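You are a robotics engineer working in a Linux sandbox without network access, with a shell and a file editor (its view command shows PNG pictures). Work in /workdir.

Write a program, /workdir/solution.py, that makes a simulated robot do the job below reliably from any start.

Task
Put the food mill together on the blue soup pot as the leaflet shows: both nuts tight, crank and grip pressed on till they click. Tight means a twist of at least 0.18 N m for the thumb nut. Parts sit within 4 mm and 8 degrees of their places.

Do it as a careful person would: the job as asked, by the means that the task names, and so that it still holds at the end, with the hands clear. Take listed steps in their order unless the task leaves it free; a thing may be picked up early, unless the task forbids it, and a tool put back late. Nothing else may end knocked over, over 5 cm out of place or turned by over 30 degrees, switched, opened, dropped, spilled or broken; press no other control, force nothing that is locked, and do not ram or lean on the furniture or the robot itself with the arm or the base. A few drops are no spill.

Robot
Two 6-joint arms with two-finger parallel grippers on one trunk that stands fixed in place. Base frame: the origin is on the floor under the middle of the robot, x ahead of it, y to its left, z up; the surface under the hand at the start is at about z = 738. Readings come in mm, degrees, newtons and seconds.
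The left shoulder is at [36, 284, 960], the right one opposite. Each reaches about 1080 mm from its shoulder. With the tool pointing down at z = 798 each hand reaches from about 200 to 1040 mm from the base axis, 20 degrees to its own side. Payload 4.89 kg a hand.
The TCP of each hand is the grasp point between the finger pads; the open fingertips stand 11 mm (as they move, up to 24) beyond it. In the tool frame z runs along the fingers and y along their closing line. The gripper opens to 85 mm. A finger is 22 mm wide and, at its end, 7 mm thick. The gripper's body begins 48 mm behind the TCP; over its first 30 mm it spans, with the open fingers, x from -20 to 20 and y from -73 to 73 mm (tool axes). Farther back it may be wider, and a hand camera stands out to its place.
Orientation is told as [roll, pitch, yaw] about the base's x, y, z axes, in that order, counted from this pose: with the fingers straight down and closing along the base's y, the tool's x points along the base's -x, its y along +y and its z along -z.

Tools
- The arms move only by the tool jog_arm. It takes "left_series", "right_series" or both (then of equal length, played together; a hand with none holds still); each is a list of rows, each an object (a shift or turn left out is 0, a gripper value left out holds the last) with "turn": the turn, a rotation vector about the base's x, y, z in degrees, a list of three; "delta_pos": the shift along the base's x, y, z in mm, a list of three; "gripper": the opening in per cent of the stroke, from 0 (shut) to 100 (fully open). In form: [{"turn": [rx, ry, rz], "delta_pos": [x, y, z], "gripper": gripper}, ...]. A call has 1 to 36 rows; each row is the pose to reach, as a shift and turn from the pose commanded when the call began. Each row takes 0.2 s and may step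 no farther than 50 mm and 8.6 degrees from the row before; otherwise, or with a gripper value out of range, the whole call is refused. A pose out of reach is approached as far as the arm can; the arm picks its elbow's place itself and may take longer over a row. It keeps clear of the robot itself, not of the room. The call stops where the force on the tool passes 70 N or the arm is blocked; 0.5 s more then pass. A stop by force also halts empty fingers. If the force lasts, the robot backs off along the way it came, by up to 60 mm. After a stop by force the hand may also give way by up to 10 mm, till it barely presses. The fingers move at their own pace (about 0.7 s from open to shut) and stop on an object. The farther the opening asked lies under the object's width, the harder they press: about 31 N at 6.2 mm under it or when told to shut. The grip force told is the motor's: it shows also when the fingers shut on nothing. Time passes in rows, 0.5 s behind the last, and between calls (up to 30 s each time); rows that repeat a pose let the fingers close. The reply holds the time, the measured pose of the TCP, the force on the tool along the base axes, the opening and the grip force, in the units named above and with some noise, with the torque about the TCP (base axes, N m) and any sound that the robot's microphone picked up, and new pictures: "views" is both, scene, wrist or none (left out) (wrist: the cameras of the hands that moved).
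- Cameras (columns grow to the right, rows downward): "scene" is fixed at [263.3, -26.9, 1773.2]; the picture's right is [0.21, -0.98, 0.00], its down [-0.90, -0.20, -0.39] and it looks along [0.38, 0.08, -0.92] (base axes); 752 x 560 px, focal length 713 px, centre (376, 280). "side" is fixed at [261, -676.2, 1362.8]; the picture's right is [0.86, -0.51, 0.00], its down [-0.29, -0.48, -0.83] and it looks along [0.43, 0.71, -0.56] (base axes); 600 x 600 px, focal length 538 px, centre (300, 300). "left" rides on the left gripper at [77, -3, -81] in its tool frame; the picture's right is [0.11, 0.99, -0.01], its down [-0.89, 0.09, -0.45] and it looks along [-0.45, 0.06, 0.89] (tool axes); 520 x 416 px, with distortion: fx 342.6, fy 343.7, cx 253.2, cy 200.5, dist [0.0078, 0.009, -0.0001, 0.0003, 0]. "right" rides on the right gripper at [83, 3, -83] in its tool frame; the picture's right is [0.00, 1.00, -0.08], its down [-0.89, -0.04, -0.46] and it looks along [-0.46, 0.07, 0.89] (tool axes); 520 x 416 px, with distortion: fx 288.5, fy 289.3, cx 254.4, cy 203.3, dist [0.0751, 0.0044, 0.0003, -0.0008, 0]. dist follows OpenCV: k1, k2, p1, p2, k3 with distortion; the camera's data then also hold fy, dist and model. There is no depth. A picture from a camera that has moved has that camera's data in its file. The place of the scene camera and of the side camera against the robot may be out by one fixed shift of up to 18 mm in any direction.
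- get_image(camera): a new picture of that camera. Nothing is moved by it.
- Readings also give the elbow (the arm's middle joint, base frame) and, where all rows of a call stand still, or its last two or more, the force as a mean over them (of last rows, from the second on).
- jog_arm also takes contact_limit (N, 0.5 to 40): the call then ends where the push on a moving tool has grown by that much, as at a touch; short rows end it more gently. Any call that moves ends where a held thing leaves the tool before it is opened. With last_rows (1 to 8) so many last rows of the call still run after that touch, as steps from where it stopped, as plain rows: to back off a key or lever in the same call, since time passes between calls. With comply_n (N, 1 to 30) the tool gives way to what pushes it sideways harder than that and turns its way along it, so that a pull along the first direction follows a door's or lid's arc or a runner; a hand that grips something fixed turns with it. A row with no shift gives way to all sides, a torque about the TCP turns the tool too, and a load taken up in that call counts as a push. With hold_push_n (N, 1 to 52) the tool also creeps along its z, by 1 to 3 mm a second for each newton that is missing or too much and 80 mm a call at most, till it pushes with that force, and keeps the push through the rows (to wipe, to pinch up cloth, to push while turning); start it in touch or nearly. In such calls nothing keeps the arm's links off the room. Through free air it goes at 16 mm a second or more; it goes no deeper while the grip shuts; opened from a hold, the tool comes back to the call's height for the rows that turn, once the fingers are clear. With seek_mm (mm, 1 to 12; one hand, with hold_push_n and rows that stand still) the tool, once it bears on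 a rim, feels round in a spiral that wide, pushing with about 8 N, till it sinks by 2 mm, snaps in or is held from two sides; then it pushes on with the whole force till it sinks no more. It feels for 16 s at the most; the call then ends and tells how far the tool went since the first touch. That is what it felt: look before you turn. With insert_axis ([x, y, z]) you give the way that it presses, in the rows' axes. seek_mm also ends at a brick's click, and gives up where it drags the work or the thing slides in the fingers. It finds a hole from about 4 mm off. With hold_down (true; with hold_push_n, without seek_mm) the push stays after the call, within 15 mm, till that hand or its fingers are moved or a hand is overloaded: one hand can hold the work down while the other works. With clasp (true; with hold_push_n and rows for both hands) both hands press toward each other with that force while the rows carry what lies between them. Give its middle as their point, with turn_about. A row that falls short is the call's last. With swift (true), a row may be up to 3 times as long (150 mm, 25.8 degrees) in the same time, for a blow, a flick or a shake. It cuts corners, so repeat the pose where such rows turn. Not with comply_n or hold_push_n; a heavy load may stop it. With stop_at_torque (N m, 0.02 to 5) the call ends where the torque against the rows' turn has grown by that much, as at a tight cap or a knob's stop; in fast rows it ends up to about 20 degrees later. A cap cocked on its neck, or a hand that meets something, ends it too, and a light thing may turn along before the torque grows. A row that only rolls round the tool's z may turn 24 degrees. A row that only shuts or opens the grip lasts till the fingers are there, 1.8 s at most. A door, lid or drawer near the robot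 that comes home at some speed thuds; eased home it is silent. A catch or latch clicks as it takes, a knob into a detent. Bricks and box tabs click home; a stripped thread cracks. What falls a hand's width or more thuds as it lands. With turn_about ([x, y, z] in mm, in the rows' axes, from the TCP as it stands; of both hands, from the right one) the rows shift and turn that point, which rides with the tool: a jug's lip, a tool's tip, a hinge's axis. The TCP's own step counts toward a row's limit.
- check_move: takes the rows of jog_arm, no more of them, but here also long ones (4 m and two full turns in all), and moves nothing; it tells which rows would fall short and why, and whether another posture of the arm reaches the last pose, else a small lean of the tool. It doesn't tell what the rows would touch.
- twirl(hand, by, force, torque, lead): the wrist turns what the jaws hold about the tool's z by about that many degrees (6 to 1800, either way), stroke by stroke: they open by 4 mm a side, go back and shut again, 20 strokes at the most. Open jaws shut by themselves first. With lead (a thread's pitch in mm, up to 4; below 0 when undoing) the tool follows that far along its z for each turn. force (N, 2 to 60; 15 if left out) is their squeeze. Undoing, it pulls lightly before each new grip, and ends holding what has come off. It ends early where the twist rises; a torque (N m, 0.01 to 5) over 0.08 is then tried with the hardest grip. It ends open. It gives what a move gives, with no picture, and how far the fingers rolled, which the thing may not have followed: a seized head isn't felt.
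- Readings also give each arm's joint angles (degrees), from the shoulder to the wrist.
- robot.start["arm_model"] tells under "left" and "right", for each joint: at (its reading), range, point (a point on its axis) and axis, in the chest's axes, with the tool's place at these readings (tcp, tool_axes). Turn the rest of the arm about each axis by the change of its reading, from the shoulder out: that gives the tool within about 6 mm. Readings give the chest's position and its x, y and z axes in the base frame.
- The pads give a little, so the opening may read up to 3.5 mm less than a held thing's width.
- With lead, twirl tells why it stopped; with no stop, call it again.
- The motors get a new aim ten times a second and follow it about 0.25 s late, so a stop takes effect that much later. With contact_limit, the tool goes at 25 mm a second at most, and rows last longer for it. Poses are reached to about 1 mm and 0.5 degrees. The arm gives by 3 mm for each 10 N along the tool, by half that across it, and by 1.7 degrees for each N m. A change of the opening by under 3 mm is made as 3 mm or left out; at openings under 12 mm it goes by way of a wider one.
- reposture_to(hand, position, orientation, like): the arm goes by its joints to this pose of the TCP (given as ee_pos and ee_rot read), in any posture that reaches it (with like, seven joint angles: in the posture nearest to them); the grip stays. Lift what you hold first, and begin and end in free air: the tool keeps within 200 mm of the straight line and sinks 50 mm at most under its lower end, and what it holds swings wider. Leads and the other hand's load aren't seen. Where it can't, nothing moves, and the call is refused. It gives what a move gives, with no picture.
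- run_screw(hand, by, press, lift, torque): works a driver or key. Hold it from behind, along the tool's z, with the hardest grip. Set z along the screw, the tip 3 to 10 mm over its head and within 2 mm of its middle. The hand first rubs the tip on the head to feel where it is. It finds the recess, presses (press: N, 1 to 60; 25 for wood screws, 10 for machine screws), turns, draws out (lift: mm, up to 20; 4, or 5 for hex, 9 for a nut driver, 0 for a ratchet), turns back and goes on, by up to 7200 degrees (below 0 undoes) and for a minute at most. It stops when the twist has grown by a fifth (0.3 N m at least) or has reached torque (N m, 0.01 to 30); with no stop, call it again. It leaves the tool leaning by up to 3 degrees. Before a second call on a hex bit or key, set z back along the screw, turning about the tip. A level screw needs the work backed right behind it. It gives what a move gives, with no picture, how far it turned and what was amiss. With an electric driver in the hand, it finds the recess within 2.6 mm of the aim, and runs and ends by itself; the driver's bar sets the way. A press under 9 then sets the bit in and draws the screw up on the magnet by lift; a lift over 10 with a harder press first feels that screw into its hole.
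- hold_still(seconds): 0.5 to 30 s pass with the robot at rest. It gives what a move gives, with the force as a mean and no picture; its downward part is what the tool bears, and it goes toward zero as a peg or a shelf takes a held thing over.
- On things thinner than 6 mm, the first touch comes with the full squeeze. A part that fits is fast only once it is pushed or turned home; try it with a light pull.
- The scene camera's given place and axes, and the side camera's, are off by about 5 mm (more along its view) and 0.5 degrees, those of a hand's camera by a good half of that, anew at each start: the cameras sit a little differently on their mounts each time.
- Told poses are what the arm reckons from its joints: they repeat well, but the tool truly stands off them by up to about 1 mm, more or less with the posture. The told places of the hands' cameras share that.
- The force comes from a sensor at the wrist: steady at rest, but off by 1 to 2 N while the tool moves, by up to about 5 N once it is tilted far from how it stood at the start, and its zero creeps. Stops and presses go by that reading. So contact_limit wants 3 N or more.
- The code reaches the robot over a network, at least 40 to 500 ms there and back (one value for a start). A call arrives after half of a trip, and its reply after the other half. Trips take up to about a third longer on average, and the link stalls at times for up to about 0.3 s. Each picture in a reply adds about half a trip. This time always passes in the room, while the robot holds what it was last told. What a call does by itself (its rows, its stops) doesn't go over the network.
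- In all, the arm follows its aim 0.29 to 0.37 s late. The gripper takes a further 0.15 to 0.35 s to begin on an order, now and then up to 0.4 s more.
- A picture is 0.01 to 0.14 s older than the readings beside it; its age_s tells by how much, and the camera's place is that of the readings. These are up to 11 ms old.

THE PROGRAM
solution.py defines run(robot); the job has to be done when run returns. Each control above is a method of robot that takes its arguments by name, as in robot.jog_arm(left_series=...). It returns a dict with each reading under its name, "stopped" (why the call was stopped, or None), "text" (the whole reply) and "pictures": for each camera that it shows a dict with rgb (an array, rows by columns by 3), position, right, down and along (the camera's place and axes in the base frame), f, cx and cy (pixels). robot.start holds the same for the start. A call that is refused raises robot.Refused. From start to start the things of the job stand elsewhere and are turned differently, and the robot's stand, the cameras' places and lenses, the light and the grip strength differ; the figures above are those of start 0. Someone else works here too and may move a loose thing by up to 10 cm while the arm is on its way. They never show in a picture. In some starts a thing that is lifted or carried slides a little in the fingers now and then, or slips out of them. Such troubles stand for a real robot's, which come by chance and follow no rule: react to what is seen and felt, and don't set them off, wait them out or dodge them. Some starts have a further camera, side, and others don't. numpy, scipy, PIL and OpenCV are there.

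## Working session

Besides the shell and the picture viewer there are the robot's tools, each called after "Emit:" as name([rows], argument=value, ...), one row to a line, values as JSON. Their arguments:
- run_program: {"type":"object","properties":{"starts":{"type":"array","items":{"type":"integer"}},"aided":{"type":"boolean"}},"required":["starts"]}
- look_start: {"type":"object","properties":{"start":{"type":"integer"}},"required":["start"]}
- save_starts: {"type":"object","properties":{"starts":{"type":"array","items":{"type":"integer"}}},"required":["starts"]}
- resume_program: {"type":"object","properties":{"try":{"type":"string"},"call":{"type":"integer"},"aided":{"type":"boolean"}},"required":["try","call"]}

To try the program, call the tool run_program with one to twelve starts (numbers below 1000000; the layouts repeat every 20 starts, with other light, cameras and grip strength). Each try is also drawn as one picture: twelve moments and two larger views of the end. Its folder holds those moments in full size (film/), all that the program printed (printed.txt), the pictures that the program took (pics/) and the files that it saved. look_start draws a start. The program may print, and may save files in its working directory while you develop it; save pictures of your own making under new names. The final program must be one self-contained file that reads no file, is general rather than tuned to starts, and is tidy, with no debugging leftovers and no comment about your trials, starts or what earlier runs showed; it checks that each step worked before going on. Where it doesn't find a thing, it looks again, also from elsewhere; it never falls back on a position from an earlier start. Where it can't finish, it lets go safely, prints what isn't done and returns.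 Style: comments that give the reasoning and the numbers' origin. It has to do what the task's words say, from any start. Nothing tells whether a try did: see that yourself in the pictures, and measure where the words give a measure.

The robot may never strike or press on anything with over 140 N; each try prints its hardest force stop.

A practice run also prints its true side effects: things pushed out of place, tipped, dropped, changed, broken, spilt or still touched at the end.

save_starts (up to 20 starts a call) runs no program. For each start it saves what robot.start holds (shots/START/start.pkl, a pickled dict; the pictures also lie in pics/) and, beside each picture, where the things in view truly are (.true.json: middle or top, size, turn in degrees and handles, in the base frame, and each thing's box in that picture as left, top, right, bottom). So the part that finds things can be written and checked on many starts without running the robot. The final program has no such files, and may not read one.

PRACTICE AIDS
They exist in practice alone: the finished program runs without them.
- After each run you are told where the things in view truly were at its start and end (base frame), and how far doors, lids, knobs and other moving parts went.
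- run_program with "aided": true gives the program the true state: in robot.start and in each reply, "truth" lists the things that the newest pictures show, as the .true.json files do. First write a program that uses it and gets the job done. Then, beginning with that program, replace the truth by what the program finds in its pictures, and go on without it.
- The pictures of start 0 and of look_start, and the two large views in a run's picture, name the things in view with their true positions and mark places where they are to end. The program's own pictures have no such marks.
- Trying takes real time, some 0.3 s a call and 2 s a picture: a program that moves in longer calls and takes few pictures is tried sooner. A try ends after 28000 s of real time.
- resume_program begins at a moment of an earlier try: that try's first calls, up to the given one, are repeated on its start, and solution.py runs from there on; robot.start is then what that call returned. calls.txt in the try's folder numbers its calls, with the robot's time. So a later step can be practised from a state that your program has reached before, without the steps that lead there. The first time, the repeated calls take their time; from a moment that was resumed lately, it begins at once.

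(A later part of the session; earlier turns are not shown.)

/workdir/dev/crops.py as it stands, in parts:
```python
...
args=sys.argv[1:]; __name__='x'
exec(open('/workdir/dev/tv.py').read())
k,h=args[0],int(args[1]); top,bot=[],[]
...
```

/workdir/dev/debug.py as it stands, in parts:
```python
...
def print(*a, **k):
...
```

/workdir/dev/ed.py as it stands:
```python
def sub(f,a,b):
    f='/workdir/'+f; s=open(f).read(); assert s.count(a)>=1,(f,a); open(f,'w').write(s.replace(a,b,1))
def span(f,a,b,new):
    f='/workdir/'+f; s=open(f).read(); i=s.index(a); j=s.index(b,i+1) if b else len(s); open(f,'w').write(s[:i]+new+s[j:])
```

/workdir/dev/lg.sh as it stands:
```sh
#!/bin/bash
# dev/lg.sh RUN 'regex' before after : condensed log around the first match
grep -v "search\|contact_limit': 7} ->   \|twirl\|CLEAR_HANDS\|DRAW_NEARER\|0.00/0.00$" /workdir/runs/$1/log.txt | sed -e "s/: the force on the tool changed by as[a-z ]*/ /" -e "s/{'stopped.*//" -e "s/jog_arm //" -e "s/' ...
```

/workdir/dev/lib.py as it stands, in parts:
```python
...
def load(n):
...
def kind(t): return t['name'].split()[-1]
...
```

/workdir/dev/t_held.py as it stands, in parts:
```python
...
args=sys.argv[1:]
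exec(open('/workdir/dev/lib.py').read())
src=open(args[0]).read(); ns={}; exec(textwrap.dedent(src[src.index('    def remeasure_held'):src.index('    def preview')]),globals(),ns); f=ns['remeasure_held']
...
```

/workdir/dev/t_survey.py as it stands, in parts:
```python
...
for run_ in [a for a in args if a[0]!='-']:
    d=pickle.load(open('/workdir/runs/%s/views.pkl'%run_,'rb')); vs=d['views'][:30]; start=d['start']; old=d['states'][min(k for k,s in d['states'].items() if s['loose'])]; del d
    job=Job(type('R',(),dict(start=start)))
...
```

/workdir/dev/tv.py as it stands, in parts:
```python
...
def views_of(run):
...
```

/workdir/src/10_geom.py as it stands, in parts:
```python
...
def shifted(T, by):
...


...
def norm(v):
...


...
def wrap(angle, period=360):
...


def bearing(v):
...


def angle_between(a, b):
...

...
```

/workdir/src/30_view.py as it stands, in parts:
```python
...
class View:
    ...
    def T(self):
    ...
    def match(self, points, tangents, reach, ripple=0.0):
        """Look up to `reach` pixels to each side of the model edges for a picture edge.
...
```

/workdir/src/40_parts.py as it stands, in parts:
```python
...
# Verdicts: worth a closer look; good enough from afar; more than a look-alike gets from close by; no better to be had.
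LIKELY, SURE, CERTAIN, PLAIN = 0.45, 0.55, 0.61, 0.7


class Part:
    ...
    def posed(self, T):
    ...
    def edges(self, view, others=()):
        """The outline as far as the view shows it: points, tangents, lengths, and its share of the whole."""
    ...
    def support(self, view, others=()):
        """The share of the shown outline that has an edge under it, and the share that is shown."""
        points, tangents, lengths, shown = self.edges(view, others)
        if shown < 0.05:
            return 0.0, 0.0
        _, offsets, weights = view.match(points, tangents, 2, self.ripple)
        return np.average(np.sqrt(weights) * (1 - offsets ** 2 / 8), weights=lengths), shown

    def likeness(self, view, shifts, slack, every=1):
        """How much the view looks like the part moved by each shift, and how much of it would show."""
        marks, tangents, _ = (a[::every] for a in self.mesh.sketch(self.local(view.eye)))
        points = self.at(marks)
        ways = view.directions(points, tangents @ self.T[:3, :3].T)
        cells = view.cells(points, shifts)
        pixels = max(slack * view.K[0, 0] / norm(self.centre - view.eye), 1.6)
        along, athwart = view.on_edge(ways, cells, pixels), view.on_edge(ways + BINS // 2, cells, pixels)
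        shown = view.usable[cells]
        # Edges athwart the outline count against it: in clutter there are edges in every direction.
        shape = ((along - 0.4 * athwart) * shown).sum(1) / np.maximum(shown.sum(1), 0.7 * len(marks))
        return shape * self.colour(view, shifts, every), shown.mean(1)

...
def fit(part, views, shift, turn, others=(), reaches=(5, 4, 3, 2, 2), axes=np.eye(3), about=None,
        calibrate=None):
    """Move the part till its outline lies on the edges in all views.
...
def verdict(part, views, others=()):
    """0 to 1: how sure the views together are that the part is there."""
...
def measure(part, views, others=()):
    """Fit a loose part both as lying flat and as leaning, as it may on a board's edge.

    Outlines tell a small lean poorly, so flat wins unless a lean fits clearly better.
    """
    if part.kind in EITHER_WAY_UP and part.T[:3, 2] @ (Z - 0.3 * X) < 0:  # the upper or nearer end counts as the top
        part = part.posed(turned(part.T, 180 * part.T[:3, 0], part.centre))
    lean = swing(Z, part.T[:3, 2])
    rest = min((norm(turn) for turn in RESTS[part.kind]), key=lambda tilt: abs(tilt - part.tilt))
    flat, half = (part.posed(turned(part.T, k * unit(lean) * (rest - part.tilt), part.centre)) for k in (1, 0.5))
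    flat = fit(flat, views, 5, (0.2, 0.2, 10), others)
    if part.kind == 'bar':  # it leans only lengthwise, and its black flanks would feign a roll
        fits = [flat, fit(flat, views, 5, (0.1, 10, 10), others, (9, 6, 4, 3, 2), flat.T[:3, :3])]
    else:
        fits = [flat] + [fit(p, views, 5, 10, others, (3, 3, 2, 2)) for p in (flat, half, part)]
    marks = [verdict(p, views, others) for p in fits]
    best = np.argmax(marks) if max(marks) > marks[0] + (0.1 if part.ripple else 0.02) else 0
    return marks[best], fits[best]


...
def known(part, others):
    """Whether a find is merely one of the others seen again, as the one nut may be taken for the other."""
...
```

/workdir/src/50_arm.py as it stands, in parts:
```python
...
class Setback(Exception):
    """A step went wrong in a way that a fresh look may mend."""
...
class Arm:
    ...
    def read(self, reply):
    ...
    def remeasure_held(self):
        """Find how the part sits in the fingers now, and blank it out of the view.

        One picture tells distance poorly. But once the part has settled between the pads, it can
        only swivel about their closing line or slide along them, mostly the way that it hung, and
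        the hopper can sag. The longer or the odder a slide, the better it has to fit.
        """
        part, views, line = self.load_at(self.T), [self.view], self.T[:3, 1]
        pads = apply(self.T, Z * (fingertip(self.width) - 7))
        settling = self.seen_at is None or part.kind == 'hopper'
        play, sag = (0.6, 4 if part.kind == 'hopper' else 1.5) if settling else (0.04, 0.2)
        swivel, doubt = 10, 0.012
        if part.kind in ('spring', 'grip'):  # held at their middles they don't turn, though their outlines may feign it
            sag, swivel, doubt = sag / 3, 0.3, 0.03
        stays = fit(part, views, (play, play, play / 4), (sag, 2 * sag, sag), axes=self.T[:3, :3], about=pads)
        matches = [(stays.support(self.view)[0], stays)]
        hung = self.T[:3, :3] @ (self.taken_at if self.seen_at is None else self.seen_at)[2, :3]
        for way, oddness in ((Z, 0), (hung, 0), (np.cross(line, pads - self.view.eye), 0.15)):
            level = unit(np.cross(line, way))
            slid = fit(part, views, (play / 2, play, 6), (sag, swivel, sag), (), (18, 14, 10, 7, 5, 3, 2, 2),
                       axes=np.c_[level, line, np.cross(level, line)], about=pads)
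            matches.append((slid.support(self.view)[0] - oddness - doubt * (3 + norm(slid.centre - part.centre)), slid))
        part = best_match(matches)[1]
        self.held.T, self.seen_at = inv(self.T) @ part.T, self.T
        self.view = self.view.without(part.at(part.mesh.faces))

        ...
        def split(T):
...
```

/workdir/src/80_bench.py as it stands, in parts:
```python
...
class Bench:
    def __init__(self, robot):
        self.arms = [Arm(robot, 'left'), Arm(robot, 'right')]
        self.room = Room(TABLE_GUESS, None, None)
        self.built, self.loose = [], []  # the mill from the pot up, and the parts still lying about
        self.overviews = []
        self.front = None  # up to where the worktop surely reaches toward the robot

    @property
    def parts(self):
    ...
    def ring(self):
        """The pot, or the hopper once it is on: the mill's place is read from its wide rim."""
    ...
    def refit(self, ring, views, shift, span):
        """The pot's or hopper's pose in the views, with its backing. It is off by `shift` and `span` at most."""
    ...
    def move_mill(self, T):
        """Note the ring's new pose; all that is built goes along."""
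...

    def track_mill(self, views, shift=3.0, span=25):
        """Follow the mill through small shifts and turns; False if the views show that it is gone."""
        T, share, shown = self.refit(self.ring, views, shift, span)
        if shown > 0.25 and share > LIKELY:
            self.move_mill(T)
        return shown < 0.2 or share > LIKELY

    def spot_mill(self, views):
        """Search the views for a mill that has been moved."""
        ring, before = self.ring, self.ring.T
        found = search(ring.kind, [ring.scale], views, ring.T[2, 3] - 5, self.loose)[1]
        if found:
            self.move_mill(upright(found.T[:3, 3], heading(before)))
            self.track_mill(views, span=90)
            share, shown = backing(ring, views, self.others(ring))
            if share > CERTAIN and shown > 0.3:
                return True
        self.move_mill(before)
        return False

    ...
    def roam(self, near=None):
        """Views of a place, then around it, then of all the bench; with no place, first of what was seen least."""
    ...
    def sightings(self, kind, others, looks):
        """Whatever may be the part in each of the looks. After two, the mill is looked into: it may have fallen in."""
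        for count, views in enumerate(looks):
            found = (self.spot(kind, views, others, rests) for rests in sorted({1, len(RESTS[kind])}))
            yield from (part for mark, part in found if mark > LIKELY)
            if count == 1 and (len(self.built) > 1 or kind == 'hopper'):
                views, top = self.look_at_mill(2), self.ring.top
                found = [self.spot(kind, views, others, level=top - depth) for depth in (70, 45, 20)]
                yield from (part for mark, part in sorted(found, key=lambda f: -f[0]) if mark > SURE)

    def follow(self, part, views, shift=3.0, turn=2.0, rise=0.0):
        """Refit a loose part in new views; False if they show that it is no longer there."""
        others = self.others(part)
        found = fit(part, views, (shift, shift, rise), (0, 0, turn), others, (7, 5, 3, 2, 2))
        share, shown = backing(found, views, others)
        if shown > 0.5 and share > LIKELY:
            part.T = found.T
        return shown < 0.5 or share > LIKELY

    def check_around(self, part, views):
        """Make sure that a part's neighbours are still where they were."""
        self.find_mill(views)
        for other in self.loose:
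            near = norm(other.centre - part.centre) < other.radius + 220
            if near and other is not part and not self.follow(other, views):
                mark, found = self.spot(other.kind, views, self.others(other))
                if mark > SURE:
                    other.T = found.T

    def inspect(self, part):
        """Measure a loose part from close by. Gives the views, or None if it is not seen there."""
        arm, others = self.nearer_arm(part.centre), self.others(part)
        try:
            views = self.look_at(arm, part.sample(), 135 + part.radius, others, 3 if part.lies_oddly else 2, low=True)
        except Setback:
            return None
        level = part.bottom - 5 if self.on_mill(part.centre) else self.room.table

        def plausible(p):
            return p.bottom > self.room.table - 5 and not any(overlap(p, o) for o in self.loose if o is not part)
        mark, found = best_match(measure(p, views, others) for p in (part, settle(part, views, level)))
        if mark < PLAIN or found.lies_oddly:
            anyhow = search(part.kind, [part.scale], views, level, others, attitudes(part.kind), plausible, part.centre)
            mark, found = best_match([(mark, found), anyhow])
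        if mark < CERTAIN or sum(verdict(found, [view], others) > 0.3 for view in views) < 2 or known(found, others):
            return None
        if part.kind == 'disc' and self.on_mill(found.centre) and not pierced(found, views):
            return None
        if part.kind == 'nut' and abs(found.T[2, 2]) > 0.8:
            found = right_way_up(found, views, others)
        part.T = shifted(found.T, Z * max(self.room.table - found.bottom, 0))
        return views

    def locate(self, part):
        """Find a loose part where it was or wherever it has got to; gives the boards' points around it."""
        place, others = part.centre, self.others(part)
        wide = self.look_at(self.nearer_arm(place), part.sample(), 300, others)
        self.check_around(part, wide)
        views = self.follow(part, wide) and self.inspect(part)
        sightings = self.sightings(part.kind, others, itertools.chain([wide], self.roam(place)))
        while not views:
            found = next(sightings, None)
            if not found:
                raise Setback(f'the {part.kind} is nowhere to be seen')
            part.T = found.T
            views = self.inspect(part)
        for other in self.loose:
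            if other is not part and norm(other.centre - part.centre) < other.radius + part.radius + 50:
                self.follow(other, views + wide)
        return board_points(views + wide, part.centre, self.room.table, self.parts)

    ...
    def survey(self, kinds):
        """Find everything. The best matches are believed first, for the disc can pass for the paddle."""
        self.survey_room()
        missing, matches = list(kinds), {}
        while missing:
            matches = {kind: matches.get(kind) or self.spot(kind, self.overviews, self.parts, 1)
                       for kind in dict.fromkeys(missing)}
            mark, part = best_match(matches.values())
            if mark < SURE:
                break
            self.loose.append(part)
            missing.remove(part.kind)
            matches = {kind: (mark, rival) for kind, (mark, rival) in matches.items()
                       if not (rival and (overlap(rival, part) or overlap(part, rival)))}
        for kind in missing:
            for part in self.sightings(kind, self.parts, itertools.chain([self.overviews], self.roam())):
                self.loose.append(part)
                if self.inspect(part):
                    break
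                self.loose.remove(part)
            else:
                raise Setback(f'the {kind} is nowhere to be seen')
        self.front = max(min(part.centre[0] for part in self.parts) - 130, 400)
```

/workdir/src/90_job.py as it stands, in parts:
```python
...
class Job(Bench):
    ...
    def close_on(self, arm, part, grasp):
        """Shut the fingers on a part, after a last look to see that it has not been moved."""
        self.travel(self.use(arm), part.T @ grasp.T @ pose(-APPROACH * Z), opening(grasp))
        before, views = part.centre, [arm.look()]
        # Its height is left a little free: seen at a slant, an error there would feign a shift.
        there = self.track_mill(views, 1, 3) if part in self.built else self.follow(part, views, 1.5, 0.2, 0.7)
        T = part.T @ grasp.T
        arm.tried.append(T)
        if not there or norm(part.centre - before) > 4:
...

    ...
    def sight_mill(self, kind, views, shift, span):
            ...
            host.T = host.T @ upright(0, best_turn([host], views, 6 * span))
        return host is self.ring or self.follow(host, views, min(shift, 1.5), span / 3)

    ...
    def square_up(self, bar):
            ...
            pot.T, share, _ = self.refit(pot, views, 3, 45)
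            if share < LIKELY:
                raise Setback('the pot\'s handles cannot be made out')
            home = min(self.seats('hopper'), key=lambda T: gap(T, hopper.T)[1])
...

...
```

View /tmp/v1.png

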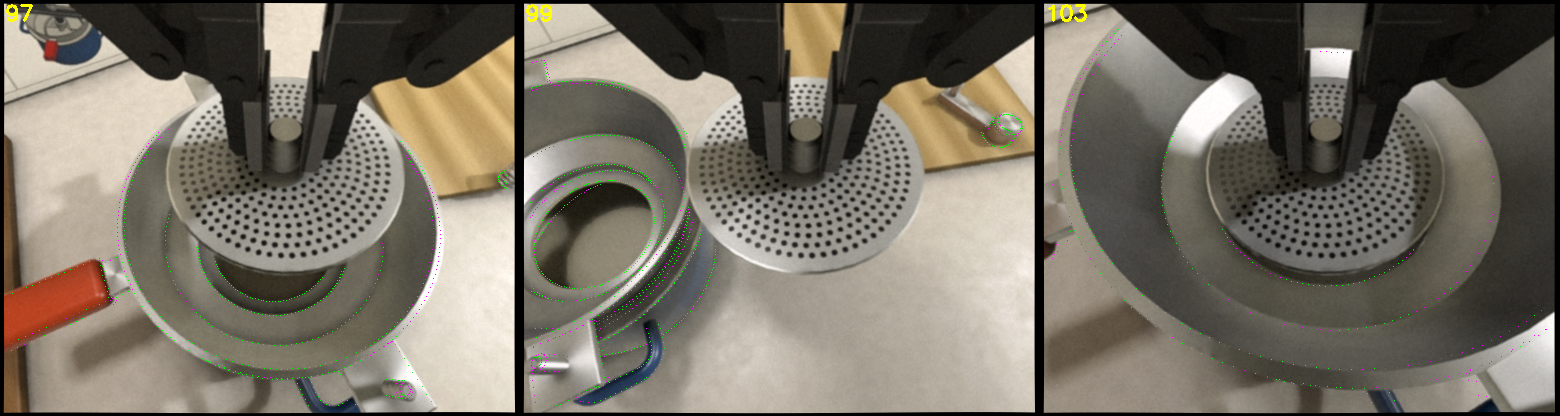

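View /tmp/v2.png

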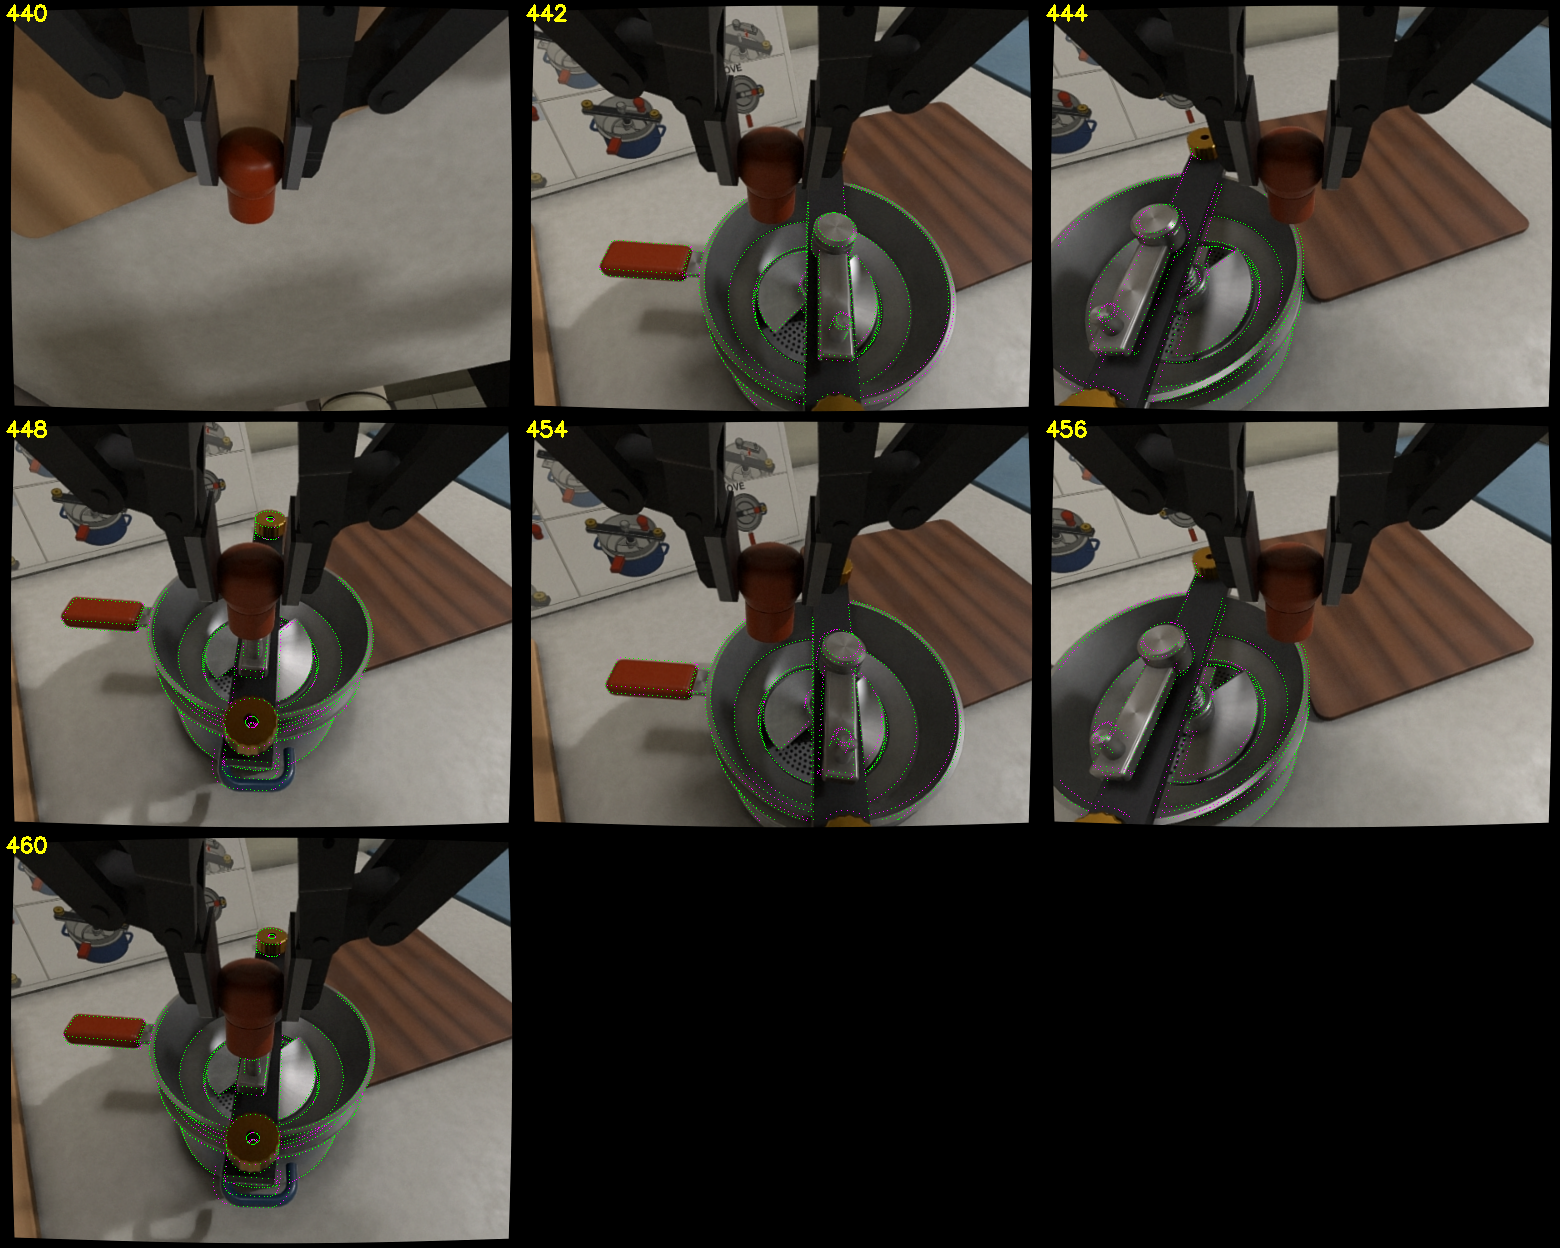

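```bash
cd /workdir && cat > /tmp/s.py <<'EOF'
import sys
exec(open('/workdir/dev/lib.py').read()); np.set_printoptions(precision=1,suppress=True)
import re
R=[]; low=[]
for f in sorted(glob.glob('/workdir/runs/02[12689]*/views.pkl')):
    d=pickle.load(open(f,'rb'))['views']; name=f.split('/')[-2].replace('_start','/')
    for a,b in zip(d,d[1:]):
        h=b['state']['arms'][b['side']=='right']['held']; h0=a['state']['arms'][a['side']=='right']['held']
        if h and h[0]=='crank' and not h0:
            t=[[t for t in v['truth'] if kind(t)=='crank'] for v in (a,b)]
            if all(t):
                s=[wrap(bearing(v['tool'][:3,1])-x[0]['yaw'],180) for v,x in zip((a,b),t)]
                R.append((round(s[0]),round(s[1]),round(angle_between(b['tool'][:3,2],-Z))))
    by={v['call']:v for v in d}
    for l in open(f.replace('views.pkl','log.txt')):
        m=re.match(r' +refit #(\d+) (\w+) \[(.*?)\].* (\S+)/(\S+)$',l)
        if m and float(m.group(5))>=0.2 and float(m.group(4))<0.56:
            v=by.get(int(m.group(1))); t=v and [t for t in v['truth'] if kind(t)=='pot']
            e=norm(np.array(m.group(3).split(),float)-t[0]['centre'][:2]) if t else -1
            low.append((float(m.group(4)),float(m.group(5)),int(e),name+':'+m.group(1)))
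print(sorted(R))
seen=set()
for x in sorted(low):
    k=(x[3].split(':')[0],x[2]>6,round(x[0],1))
    if k not in seen: print('%.2f/%.2f e%d %s'%x,end='; ')
    seen.add(k)
EOF
python3 /tmp/s.py
```

```text
[(-90, 90, 0), (-77, -78, 16), (-75, -79, 0), (-75, -76, 0), (-75, -76, 0), (-75, -76, 0), (-75, -76, 0), (-75, -76, 2), (-75, -75, 0), (-75, -75, 0), (-75, -75, 0), (-75, -75, 0), (-75, -75, 0), (-75, -75, 0), (-75, -75, 0), (-75, -75, 0), (-75, -75, 0), (-75, -74, 0), (-75, -74, 0), (-74, -75, 0), (-74, -74, 0), (-74, -74, 0), (-60, -69, 0), (-60, -60, 30), (72, 72, 21), (73, 72, 16), (73, 72, 20), (74, 74, 3), (74, 75, 0), (75, 74, 0), (75, 74, 0), (75, 74, 0), (75, 75, 0), (75, 75, 0), (75, 75, 0), (75, 75, 0), (75, 75, 0), (75, 75, 4), (75, 76, 0), (75, 76, 0), (75, 76, 0), (75, 76, 0), (75, 76, 0), (76, 74, 0), (88, 87, 17), (90, 90, 0), (90, 90, 0), (90, 90, 0)]
0.05/0.66 e102 026/164:592; 0.06/0.59 e64 022/139:55; 0.16/0.42 e329 026/164:699; 0.26/0.23 e461 026/164:512; 0.33/0.29 e1 029/186:407; 0.36/0.28 e1 029/186:159; 0.36/0.29 e291 026/164:694; 0.36/0.65 e4 026/164:374; 0.43/0.38 e1 029/185:113; 0.45/0.37 e1 029/184:103; 0.45/0.38 e0 029/178:104; 0.46/0.38 e1 029/185:129; 0.47/0.45 e237 026/164:692; 0.48/0.36 e2 026/170:104; 0.48/0.76 e4 029/173:571; 0.49/0.24 e1 021/113:104; 0.49/0.31 e1 028/181:112; 0.49/0.43 e1 021/114:105; 0.50/0.25 e0 026/166:122; 0.50/0.39 e0 028/179:127; 0.50/0.61 e2 022/120:462; 0.50/0.77 e2 026/169:461; 0.51/0.34 e0 022/128:104; 0.51/0.41 e2 021/117:104; 0.51/0.61 e3 028/176:515; 0.52/0.76 e4 026/162:461; 0.52/0.89 e1 026/161:501; 0.53/0.35 e0 026/168:104; 0.53/0.51 e2 029/182:467; 0.54/0.34 e1 029/177:104; 0.54/0.35 e0 021/107:105; 0.54/0.35 e1 028/172:125; 0.54/0.76 e2 028/174:464; 0.54/0.79 e0 022/123:502; 0.55/0.32 e0 026/165:105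; 0.55/0.36 e209 026/164:607; 0.55/0.54 e0 028/181:554; 0.55/0.55 e0 026/166:155; 0.55/0.57 e1 022/128:457; 0.55/0.71 e1 026/163:648; 
```

```bash
cd /workdir && cat > /tmp/e.py <<'EOF'
exec(open('/workdir/dev/ed.py').read())
sub('src/40_parts.py','''        _, offsets, weights = view.match(points, tangents, 2, self.ripple)
        return np.average(np.sqrt(weights) * (1 - offsets ** 2 / 8), weights=lengths), shown
''','''        reach = max(2, round(0.8 * view.K[0, 0] / np.median((points - view.eye) @ view.T[:3, 2])))  # 0.8 mm
        _, offsets, weights = view.match(points, tangents, reach, self.ripple)
        return np.average(np.sqrt(weights) * (1 - (offsets / reach) ** 2 / 2), weights=lengths), shown
''')
sub('src/70_plan.py','''    if part.kind == 'bar':
        spins, offsets''','''    if part.kind == 'crank' and part.tilt <= 30:  # turned farther, a pad would shut on its arm
        spins = [spin for spin in spins if abs(wrap(spin, 180)) < 16]
    if part.kind == 'bar':
        spins, offsets''')
sub('src/50_arm.py','''        for way, oddness in ((Z, 0), (hung, 0), (np.cross(line, pads - self.view.eye), 0.15)):''','''        knocked = np.cross(line, pads - self.view.eye), 10, 0.15
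        for way, turn, oddness in ((Z, swivel, 0), (hung, swivel, 0), knocked):''')
sub('src/50_arm.py','''(sag, swivel, sag), (),''','''(sag, turn, sag), (),''')
sub('src/50_arm.py','''held at their middles they don't turn, though their outlines may feign it''','''held at their middles, they turn only when they are knocked''')
EOF
python3 /tmp/e.py; cat > /tmp/s.py <<'EOF'
import sys
sys.argv=['x']; __name__='x'
exec(open('/workdir/dev/tv.py').read())
for run,c in (('029_start186',103),('029_start186',407),('029_start185',113),('029_start184',103),('029_start178',104),('026_start170',104),('029_start185',129),('022_start139',55)):
    v=[v for v in views_of(run) if v.call==c][0]; nb=len(v.state['built']); ring=v.parts[:nb][:2][-1]; o=[p for p in v.parts if p is not ring]
    out=[]
    for s in ((0,0),(5,0),(0,5),(10,0),(0,10),(-20,0),(0,20),(30,30)):
        p=ring.posed(shifted(ring.T,[*s,0])); p=fit(p,[v],(.5,.5,0),0,o,(10,7,5,3,2,2)); out.append('%.2f'%p.support(v,o)[0])
    print(run,c,*out,'depth %.0f'%np.median((ring.edges(v,o)[0]-v.eye)@v.T[:3,2]),'grain %.0f'%v.grain)
EOF
python3 /tmp/s.py
```

```text
029_start186 103 0.50 0.30 0.24 0.13 0.10 0.09 0.12 0.12 depth 93 grain 83
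029_start186 407 0.46 0.31 0.25 0.12 0.12 0.07 0.14 0.10 depth 95 grain 83
029_start185 113 0.42 0.39 0.19 0.13 0.12 0.10 0.10 0.11 depth 99 grain 86
029_start184 103 0.44 0.48 0.26 0.18 0.10 0.13 0.12 0.08 depth 95 grain 71
029_start178 104 0.45 0.35 0.55 0.18 0.20 0.13 0.13 0.07 depth 106 grain 92
026_start170 104 0.59 0.37 0.63 0.19 0.28 0.11 0.19 0.03 depth 96 grain 60
029_start185 129 0.58 0.51 0.23 0.13 0.16 0.11 0.10 0.10 depth 97 grain 86
022_start139 55 0.04 0.04 0.04 0.02 0.05 0.07 0.06 0.12 depth 166 grain 52
```

```bash
cd /workdir && cat > /tmp/e.py <<'EOF'
exec(open('/workdir/dev/ed.py').read())
span('src/40_parts.py','''        reach = max(2, round(0.8''','''
    def likeness''','''        _, offsets, weights = view.match(points, tangents, 2, self.ripple)
        return np.average(np.sqrt(weights) * (1 - offsets ** 2 / 8), weights=lengths), shown
''')
sub('src/40_parts.py','''LIKELY, SURE, CERTAIN, PLAIN = 0.45, 0.55, 0.61, 0.7
''','''LIKELY, SURE, CERTAIN, PLAIN = 0.45, 0.55, 0.61, 0.7
CHANCE = 0.25  # so much of an outline may find edges where the part is not
''')
span('src/80_bench.py','''    def track_mill''','''    def spot_mill''','''    def track_mill(self, views, shift=3.0, span=25):
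        """Follow the mill through small shifts and turns; False if the views show that it is gone.

        A last look before a touch allows for no turn. It is so near that edges blur, so fewer of them will do.
        """
        T, share, shown = self.refit(self.ring, views, shift, span)
        if shown > 0.25 and share > LIKELY:
            self.move_mill(T)
        return shown < 0.2 or share > (LIKELY if span else CHANCE)

''')
sub('src/90_job.py','self.track_mill(views, 1, 3)','self.track_mill(views, 1, 0)')
sub('src/80_bench.py','turn=2.0, rise=0.0):','turn=2.0, rise=0.0, least=LIKELY):')
sub('src/80_bench.py','return shown < 0.5 or share > LIKELY','return shown < 0.5 or share > least')
sub('src/90_job.py','min(shift, 1.5), span / 3)','min(shift, 1.5), span / 3, least=CHANCE)')
sub('src/90_job.py','''            if share < LIKELY:
                raise Setback('the pot\\'s''','''            if share < CHANCE:
                raise Setback('the pot\\'s''')
EOF
python3 /tmp/e.py; python3 build.py dev/debug.py; for r in runs/02[12689]*/; do grep -A4 "^TAKE" $r/log.txt | grep follow | awk -v r=${r:5:3}/${r:14:3} '{print $NF, $3, $4, r}'; done | sort | head -14 | tr '\n' ';'; echo; bash dev/lg.sh 029_start182 'Trying again' 6 8;  echo; for r in runs/02[12689]*/; do grep "^    confirm" $r/log.txt | awk -v r=${r:5:3}/${r:14:3} '{split($3,a,"["); print $2, a[1], r}'; done | sort | head -22 | tr '\n' ';'; echo;  for r in runs/02[12689]*/; do grep "^    inspect" $r/log.txt | grep -v None | awk -v r=${r:5:3}/${r:14:3} '{split($2,a,"["); print $NF, a[1], r}'; done | sort | head -14 | tr '\n' ';'; echo;  for r in runs/02[12689]*/; do grep "^    calib" $r/log.txt | awk -v r=${r:5:3}/${r:14:3} '{print $NF, r}'; done | sort | head -5 | tr '\n' ';'; echo; cat runs/02[12689]*/log.txt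 | grep "pierced" | sort -k3 | head -4 | tr '\n' ';'
```

```text
2111 lines
0.10/0.88 disc False 029/182;0.11/0.88 disc False 026/166;0.15/0.90 disc False 028/172;0.62/1.00 spring True 026/163;0.63/1.00 spring True 026/163;0.64/1.00 spring True 026/163;0.65/1.00 crank True 029/177;0.65/1.00 spring True 021/117;0.66/1.00 paddle True 028/181;0.67/1.00 crank True 029/185;0.67/1.00 grip True 021/107;0.67/1.00 grip True 022/121;0.69/1.00 crank True 022/126;0.69/1.00 crank True 026/165;
LOCATE #80 t=0 cpu=55 disc[710.6 -64.7 761.1] y-3.2 t0.2
 refit #83 hopper [687.7 90.4] -168.5 d [0.8 1.9] -1.1 0.79/0.62
 inspect disc[712. -64.1 759.1] y-3.2 t1.4 0.83
 plan left cost 7 lean 0
TAKE #89 t=0 cpu=58 left disc[712. -64.1 759.1] y-3.2 t1.4
 follow #93 disc False d [0. 0. 0.] [0. 0. 0.] 0.10/0.88
Trying again: the disc has been moved.
 #95 {10} -> pos [712.3, -61.9, 853.6] F [0.7, 0.3, -0.3] w 34.7 
LOOK_AT_MILL #97 t=252 cpu=58
 refit #99 hopper [687.3 88.2] -167.4 d [-0.4 -2.2] 1.1 0.74/1.00
PLACE #99 t=0 cpu=58 disc
LOCATE #99 t=0 cpu=58 disc[712. -64.1 759.1] y-3.2 t1.4
 refit #102 hopper [687.8 90.4] -167.2 d [0.5 2.2] 0.2 0.79/0.62
 follow #102 disc False d [0. 0. 0.] [0. 0. 0.] 0.18/1.00
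 inspect disc[ 723.3 -116.6 759.2] y-127.0 t0.1 0.88

0.21/2.00 grip 026/168;0.21/2.00 grip 026/168;0.21/2.00 grip 026/168;0.21/2.00 grip 026/168;0.22/2.00 grip 026/168;0.47/2.00 crank 028/181;0.54/2.00 crank 028/181;0.66/2.00 crank 029/173;0.67/2.00 crank 029/185;0.68/1.67 spring 022/121;0.68/1.99 paddle 022/132;0.68/2.00  021/113;0.68/2.00 grip 022/122;0.70/1.69 spring 026/163;0.70/1.89 paddle 029/173;0.70/1.92  021/107;0.70/1.93  021/115;0.70/2.00 disc 029/177;0.71/1.71 spring 026/161;0.71/1.93 bar 029/175;0.71/1.98  021/118;0.71/2.00  021/113;
0.57 nut 022/121;0.61 spring 026/163;0.62 grip 022/126;0.62 paddle 021/113;0.63 paddle 029/173;0.64 spring 026/163;0.64 spring 026/163;0.66 crank 021/105;0.67 crank 029/173;0.67 grip 022/126;0.68 crank 029/185;0.69 paddle 021/118;0.69 paddle 028/181;0.70 crank 029/178;
0.75 021/107;0.76 029/173;0.76 029/185;0.77 021/113;0.77 021/115;
    pierced True 0.97;    pierced True 0.98;    pierced True 0.98;    pierced True 0.98;
```

```bash
cd /workdir && cat > /tmp/e.py <<'EOF'
exec(open('/workdir/dev/ed.py').read())
sub('src/80_bench.py','''        self.overviews = []
''','''        self.overviews = []
        self.faint = set()  # kinds of part that a search of all the bench has failed to find
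''')
sub('src/80_bench.py','''        if mark < CERTAIN or sum(verdict(found, [view], others) > 0.3 for view in views) < 2 or known(found, others):
''','''        least = CERTAIN - 0.1 * (part.kind in self.faint)  # poor light can take so much off a verdict
        if mark < least or sum(verdict(found, [view], others) > 0.3 for view in views) < 2 or known(found, others):
''')
sub('src/80_bench.py','''                yield from (part for mark, part in sorted(found, key=lambda f: -f[0]) if mark > SURE)
''','''                yield from (part for mark, part in sorted(found, key=lambda f: -f[0]) if mark > SURE)
        self.faint.add(kind)
        raise Setback(f'the {kind} is nowhere to be seen')
''')
span('src/80_bench.py','''        while not views:
            found = next''','''        for other in self.loose:
            if other is not part and norm''','''        while not views:
            views = self.inspect(part, next(sightings))
''')
span('src/80_bench.py','''        for kind in missing:
            for part in self.sightings''','''        self.front = max''','''        for kind in missing:
            sightings = self.sightings(kind, self.parts, itertools.chain([self.overviews], self.roam()))
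            self.loose.append(next(part for part in sightings if self.inspect(part, part)))
''')
EOF
cp -r src /tmp/src_bak; python3 /tmp/e.py; sed -n '/def inspect/,/def sweep/p' src/80_bench.py | head -50; grep -c "inspect.*None" runs/02[689]*/log.txt | grep -v ":0"
```

```text
    def inspect(self, part):
        """Measure a loose part from close by. Gives the views, or None if it is not seen there."""
        arm, others = self.nearer_arm(part.centre), self.others(part)
        try:
            views = self.look_at(arm, part.sample(), 135 + part.radius, others, 3 if part.lies_oddly else 2, low=True)
        except Setback:
            return None
        level = part.bottom - 5 if self.on_mill(part.centre) else self.room.table

        def plausible(p):
            return p.bottom > self.room.table - 5 and not any(overlap(p, o) for o in self.loose if o is not part)
        mark, found = best_match(measure(p, views, others) for p in (part, settle(part, views, level)))
        if mark < PLAIN or found.lies_oddly:
            anyhow = search(part.kind, [part.scale], views, level, others, attitudes(part.kind), plausible, part.centre)
            mark, found = best_match([(mark, found), anyhow])
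        least = CERTAIN - 0.1 * (part.kind in self.faint)  # poor light can take so much off a verdict
        if mark < least or sum(verdict(found, [view], others) > 0.3 for view in views) < 2 or known(found, others):
            return None
        if part.kind == 'disc' and self.on_mill(found.centre) and not pierced(found, views):
            return None
        if part.kind == 'nut' and abs(found.T[2, 2]) > 0.8:
            found = right_way_up(found, views, others)
        part.T = shifted(found.T, Z * max(self.room.table - found.bottom, 0))
        return views

    def locate(self, part):
        """Find a loose part where it was or wherever it has got to; gives the boards' points around it."""
        place, others = part.centre, self.others(part)
        wide = self.look_at(self.nearer_arm(place), part.sample(), 300, others)
        self.check_around(part, wide)
        views = self.follow(part, wide) and self.inspect(part)
        sightings = self.sightings(part.kind, others, itertools.chain([wide], self.roam(place)))
        while not views:
            views = self.inspect(part, next(sightings))
        for other in self.loose:
            if other is not part and norm(other.centre - part.centre) < other.radius + part.radius + 50:
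                self.follow(other, views + wide)
        return board_points(views + wide, part.centre, self.room.table, self.parts)

    # ---- the first look round

    def sweep(self, arm, stations):
runs/026_start160/log.txt:3
runs/026_start161/log.txt:1
runs/028_start176/log.txt:3
runs/029_start178/log.txt:3
runs/029_start187/log.txt:3
```

```bash
cd /workdir && cat > /tmp/e.py <<'EOF'
exec(open('/workdir/dev/ed.py').read())
sub('src/80_bench.py','''            views = self.inspect(part, next(sightings))
''','''            before, part.T = part.T, next(sightings).T
            views = self.inspect(part)
            if not views:
                part.T = before
''')
sub('src/80_bench.py','''            sightings = self.sightings(kind, self.parts, itertools.chain([self.overviews], self.roam()))
            self.loose.append(next(part for part in sightings if self.inspect(part, part)))
''','''            for part in self.sightings(kind, self.parts, itertools.chain([self.overviews], self.roam())):
                self.loose.append(part)
                if self.inspect(part):
                    break
                self.loose.remove(part)
''')
EOF
python3 /tmp/e.py; python3 build.py dev/debug.py; for r in 029_start178 029_start187 028_start176; do echo == $r; grep -v "twirl\|contact_limit\|refit\|follow" runs/$r/log.txt | grep -m3 -B3 -A2 "inspect.*None" | sed "s/  */ /g" | cut -c1-100; done
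```

```text
2112 lines
== 029_start178
DRAW_NEARER #299 t=825 cpu=87
LOCATE #299 t=825 cpu=87 nut[ 701.7 -363.7 751.5] y-22.0 t0.0
 search nut 2 0.00 None
 inspect nut[ 701.3 -363. 751.5] y-22.0 t0.0 None
 search nut 1 0.90 nut[ 703.6 -362.9 743.5] y-138.3 t0.0
 search nut 2 0.00 None
 inspect nut[ 703.6 -362.9 743.5] y-138.3 t0.0 None
 search nut 1 0.90 nut[ 703.6 -362.9 743.5] y-138.3 t0.0
 search nut 2 0.00 None
 inspect nut[ 703.6 -362.9 743.5] y-138.3 t0.0 None
 search nut 1 0.89 nut[ 728.1 -278.6 746.6] y-18.3 t0.0
 inspect nut[ 727.5 -279.3 748.8] y-18.1 t0.0 0.89
== 029_start187
DRAW_NEARER #242 t=0 cpu=60
LOCATE #242 t=0 cpu=60 nut[ 545.6 -395.3 744.4] y-69.8 t23.4
 search nut 3 0.29 nut[ 544.9 -390.5 739.5] y73.1 t0.0
 inspect nut[ 545. -395.6 744.4] y-69.8 t23.4 None
 search nut 1 0.88 nut[ 544. -390.3 738.9] y8.3 t0.0
 search nut 2 0.00 None
 inspect nut[ 544. -390.3 738.9] y8.3 t0.0 None
 search nut 1 0.88 nut[ 544. -390.3 738.9] y8.3 t0.0
 search nut 2 0.00 None
 inspect nut[ 544. -390.3 738.9] y8.3 t0.0 None
 search nut 1 0.89 nut[ 457.5 -370. 742.4] y5.8 t0.0
 inspect nut[ 457.6 -370.4 742.4] y-13.0 t0.0 0.83
== 028_start176
PLACE #147 t=0 cpu=87 spring
LOCATE #147 t=0 cpu=87 spring[633.4 378.9 744.7] y12.6 t0.0
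 search spring 2 0.10 spring[638.7 381.7 755. ] y68.2 t90.0
 inspect spring[634. 379. 744.7] y12.6 t0.0 None
 search spring 1 0.84 spring[636.4 378.2 734.9] y-92.2 t0.0
 search spring 2 0.10 spring[618.4 372.7 739.4] y-116.4 t90.0
 inspect spring[636.4 378.2 734.9] y-92.2 t0.0 None
 search spring 1 0.85 spring[635.2 378.6 739.6] y-33.0 t0.0
 search spring 2 0.09 spring[646.1 433.5 745.7] y61.8 t90.0
 inspect spring[635.2 378.6 739.6] y-33.0 t0.0 None
 search spring 1 0.84 spring[644.7 317.7 738.5] y-118.0 t0.0
 inspect spring[642.9 318.4 745.5] y-117.0 t0.1 0.87
```

```bash
cd /workdir && cat dev/t_held.py | cut -c1-240; python3 dev/heldset.py 028 029; ls dev/held_* ; export OMP_NUM_THREADS=1 OPENBLAS_NUM_THREADS=1; sed 's/self.view.eye), 10, 0.15/self.view.eye), swivel, 0.15/' src/50_arm.py > /tmp/arm_old.py; (python3 dev/t_held.py /tmp/arm_old.py grip spring > /tmp/a.txt & python3 dev/t_held.py src/50_arm.py grip spring > /tmp/b.txt; wait); cut -c1-900 /tmp/a.txt; echo; cut -c1-900 /tmp/b.txt
```

```text
"""python3 dev/t_held.py ARMFILE : replay remeasure_held on the sequences in which something moved"""
import sys,textwrap
args=sys.argv[1:]
exec(open('/workdir/dev/lib.py').read())
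src=open(args[0]).read(); ns={}; exec(textwrap.dedent(src[src.index('    def remeasure_held'):src.index('    def preview')]),globals(),ns); f=ns['remeasure_held']
E={}
for p in sorted(glob.glob('/tmp/heldset_*.pkl')):
  for s in pickle.load(open(p,'rb')):
    if not (s['moved'] or (s['kind'] in args and '026' in p)): continue
    A=Arm.__new__(Arm); o=[]
    for i,v in enumerate(s['views']):
        a=v['state']['arms'][v['side']=='right']
        if not i: A.__dict__.update(a); A.held=Part(*a['held']); continue
        im=cv2.imdecode(v['png'],-1); w=View(im[...,:3].copy(),np.uint8(im[...,:3].sum(2)>0),v['K'],v['told'],A)
        A.T,A.width=v['tool'],v['width']; A.view=w.without(apply(A.T,corners(hand_boxes(A.width)[:7]))); f(A)
        if v['true']:
            e=A.load_at(A.T).centre-v['true']['centre']; E.setdefault(s['kind'],[]).append((norm(e[:2]),abs(e[2])))
            if norm(e[:2])>2.2 and s['kind']!='hopper' or abs(e[2])>3: o.append('%d:%.0f/%.0f'%(v['call'],norm(e[:2]),e[2]))
    if o: print(s['name'],s['kind'],*o)
for k,e in E.items(): print(k,len(e),np.mean(e,0),end=' | ')
028/172 221 bar true [0 0 3] seen [0 0 2] tilt err 1>-1 g [ 0  0 10]
028/172 354 nut true [1 0 3] seen [0 0 3] tilt err -2>-1 g [ 0  0 10]
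028/183 484 crank true [-3  0  1] seen [0 0 1] tilt err 0>0 g [ 0  0 10]
028 62
029/173 220 bar true [0 0 3] seen [0 0 4] tilt err 0>-1 g [ 0  0 10]
029/173 326 nut true [0 0 3] seen [0 0 2] tilt err 1>-0 g [ 0  0 10]
029/178 148 paddle true [ 0 -1  5] seen [0 0 5] tilt err 0>0 g [ 0  0 10]
029/178 213 bar true [0 1 3] seen [0 0 3] tilt err 0>-1 g [ 0  0 10]
029/184 103 disc true [-1  0  5] seen [0 0 4] tilt err -1>2 g [ 0  0 10]
029/184 265 nut true [ 2  1 -1] seen [0 0 1] tilt err 1>-1 g [ 0  0 10]
029/187 284 nut true [-1  1  2] seen [0 0 2] tilt err -1>1 g [ 0  0 10]
029/187 458 grip true [ 0 -1  3] seen [1 0 2] tilt err -1>-1 g [3 0 9]
029 93
015/3:96 disc 98:1/3
015/7:149 paddle 151:1/5
021/118:415 grip 417:2/-0
026/164:369 nut 371:5/-3 374:5/-3
026/168:476 grip 497:0/-5
026/170:129 paddle 133:1/5 137:1/5
028/183:482 crank 484:2/1
paddle 24 [0.7  1.28] | bar 27 [0.53 0.72] | nut 32 [1.03 0.61] | disc 15 [0.73 0.58] | crank 6 [1.57 1.44] | spring 51 [0.85 0.87] | grip 48 [0.74 0.97] | 

015/3:96 disc 98:1/3
015/7:149 paddle 151:1/5
021/118:415 grip 417:2/-0
026/164:369 nut 371:5/-3 374:5/-3
026/168:476 grip 497:3/-4
026/170:129 paddle 133:1/5 137:1/5
028/183:482 crank 484:2/1
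paddle 24 [0.7  1.28] | bar 27 [0.53 0.72] | nut 32 [1.03 0.61] | disc 15 [0.73 0.58] | crank 6 [1.57 1.44] | spring 51 [0.86 0.89] | grip 48 [0.86 0.96] | ls: cannot access 'dev/held_*': No such file or directory
```

```bash
cd /workdir && cat > dev/seeks.py <<'EOF'
import glob,re,sys,collections
R=collections.defaultdict(list)
for f in sorted(glob.glob('/workdir/runs/%s*/log.txt'%sys.argv[1])):
    t=open(f).read()
    for m in re.finditer(r'^TAKE \S+ \S+ \S+ \w+ (\w+).*?\n(.*?)^(CONFIRM|Trying|Giving)',t,re.S|re.M):
        if 'INSERT' in m.group(2) and "'contact_limit': 4}" in m.group(2) or "'contact_limit': 5} -> stopped" in m.group(2) and 'INSERT' in m.group(2):
            R[m.group(1)].append((m.group(2).count('seek_mm'),m.group(2).count("'contact_limit': 20}"),f.split('/')[-2].replace('_start','/')))
for k,v in R.items(): print(k,len(v),'seeks',sum(x[0]>0 for x in v),'retries',[(x[1],x[2]) for x in v if x[1]])
EOF
python3 dev/seeks.py '02[12689]'
```

```text
hopper 48 seeks 0 retries []
disc 47 seeks 2 retries []
paddle 47 seeks 2 retries [(1, '026/170')]
spring 48 seeks 2 retries [(3, '021/105'), (4, '021/116')]
bar 47 seeks 0 retries []
nut 93 seeks 1 retries [(1, '022/122')]
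crank 47 seeks 9 retries []
grip 47 seeks 21 retries [(1, '022/121'), (1, '026/168'), (4, '029/173')]
```

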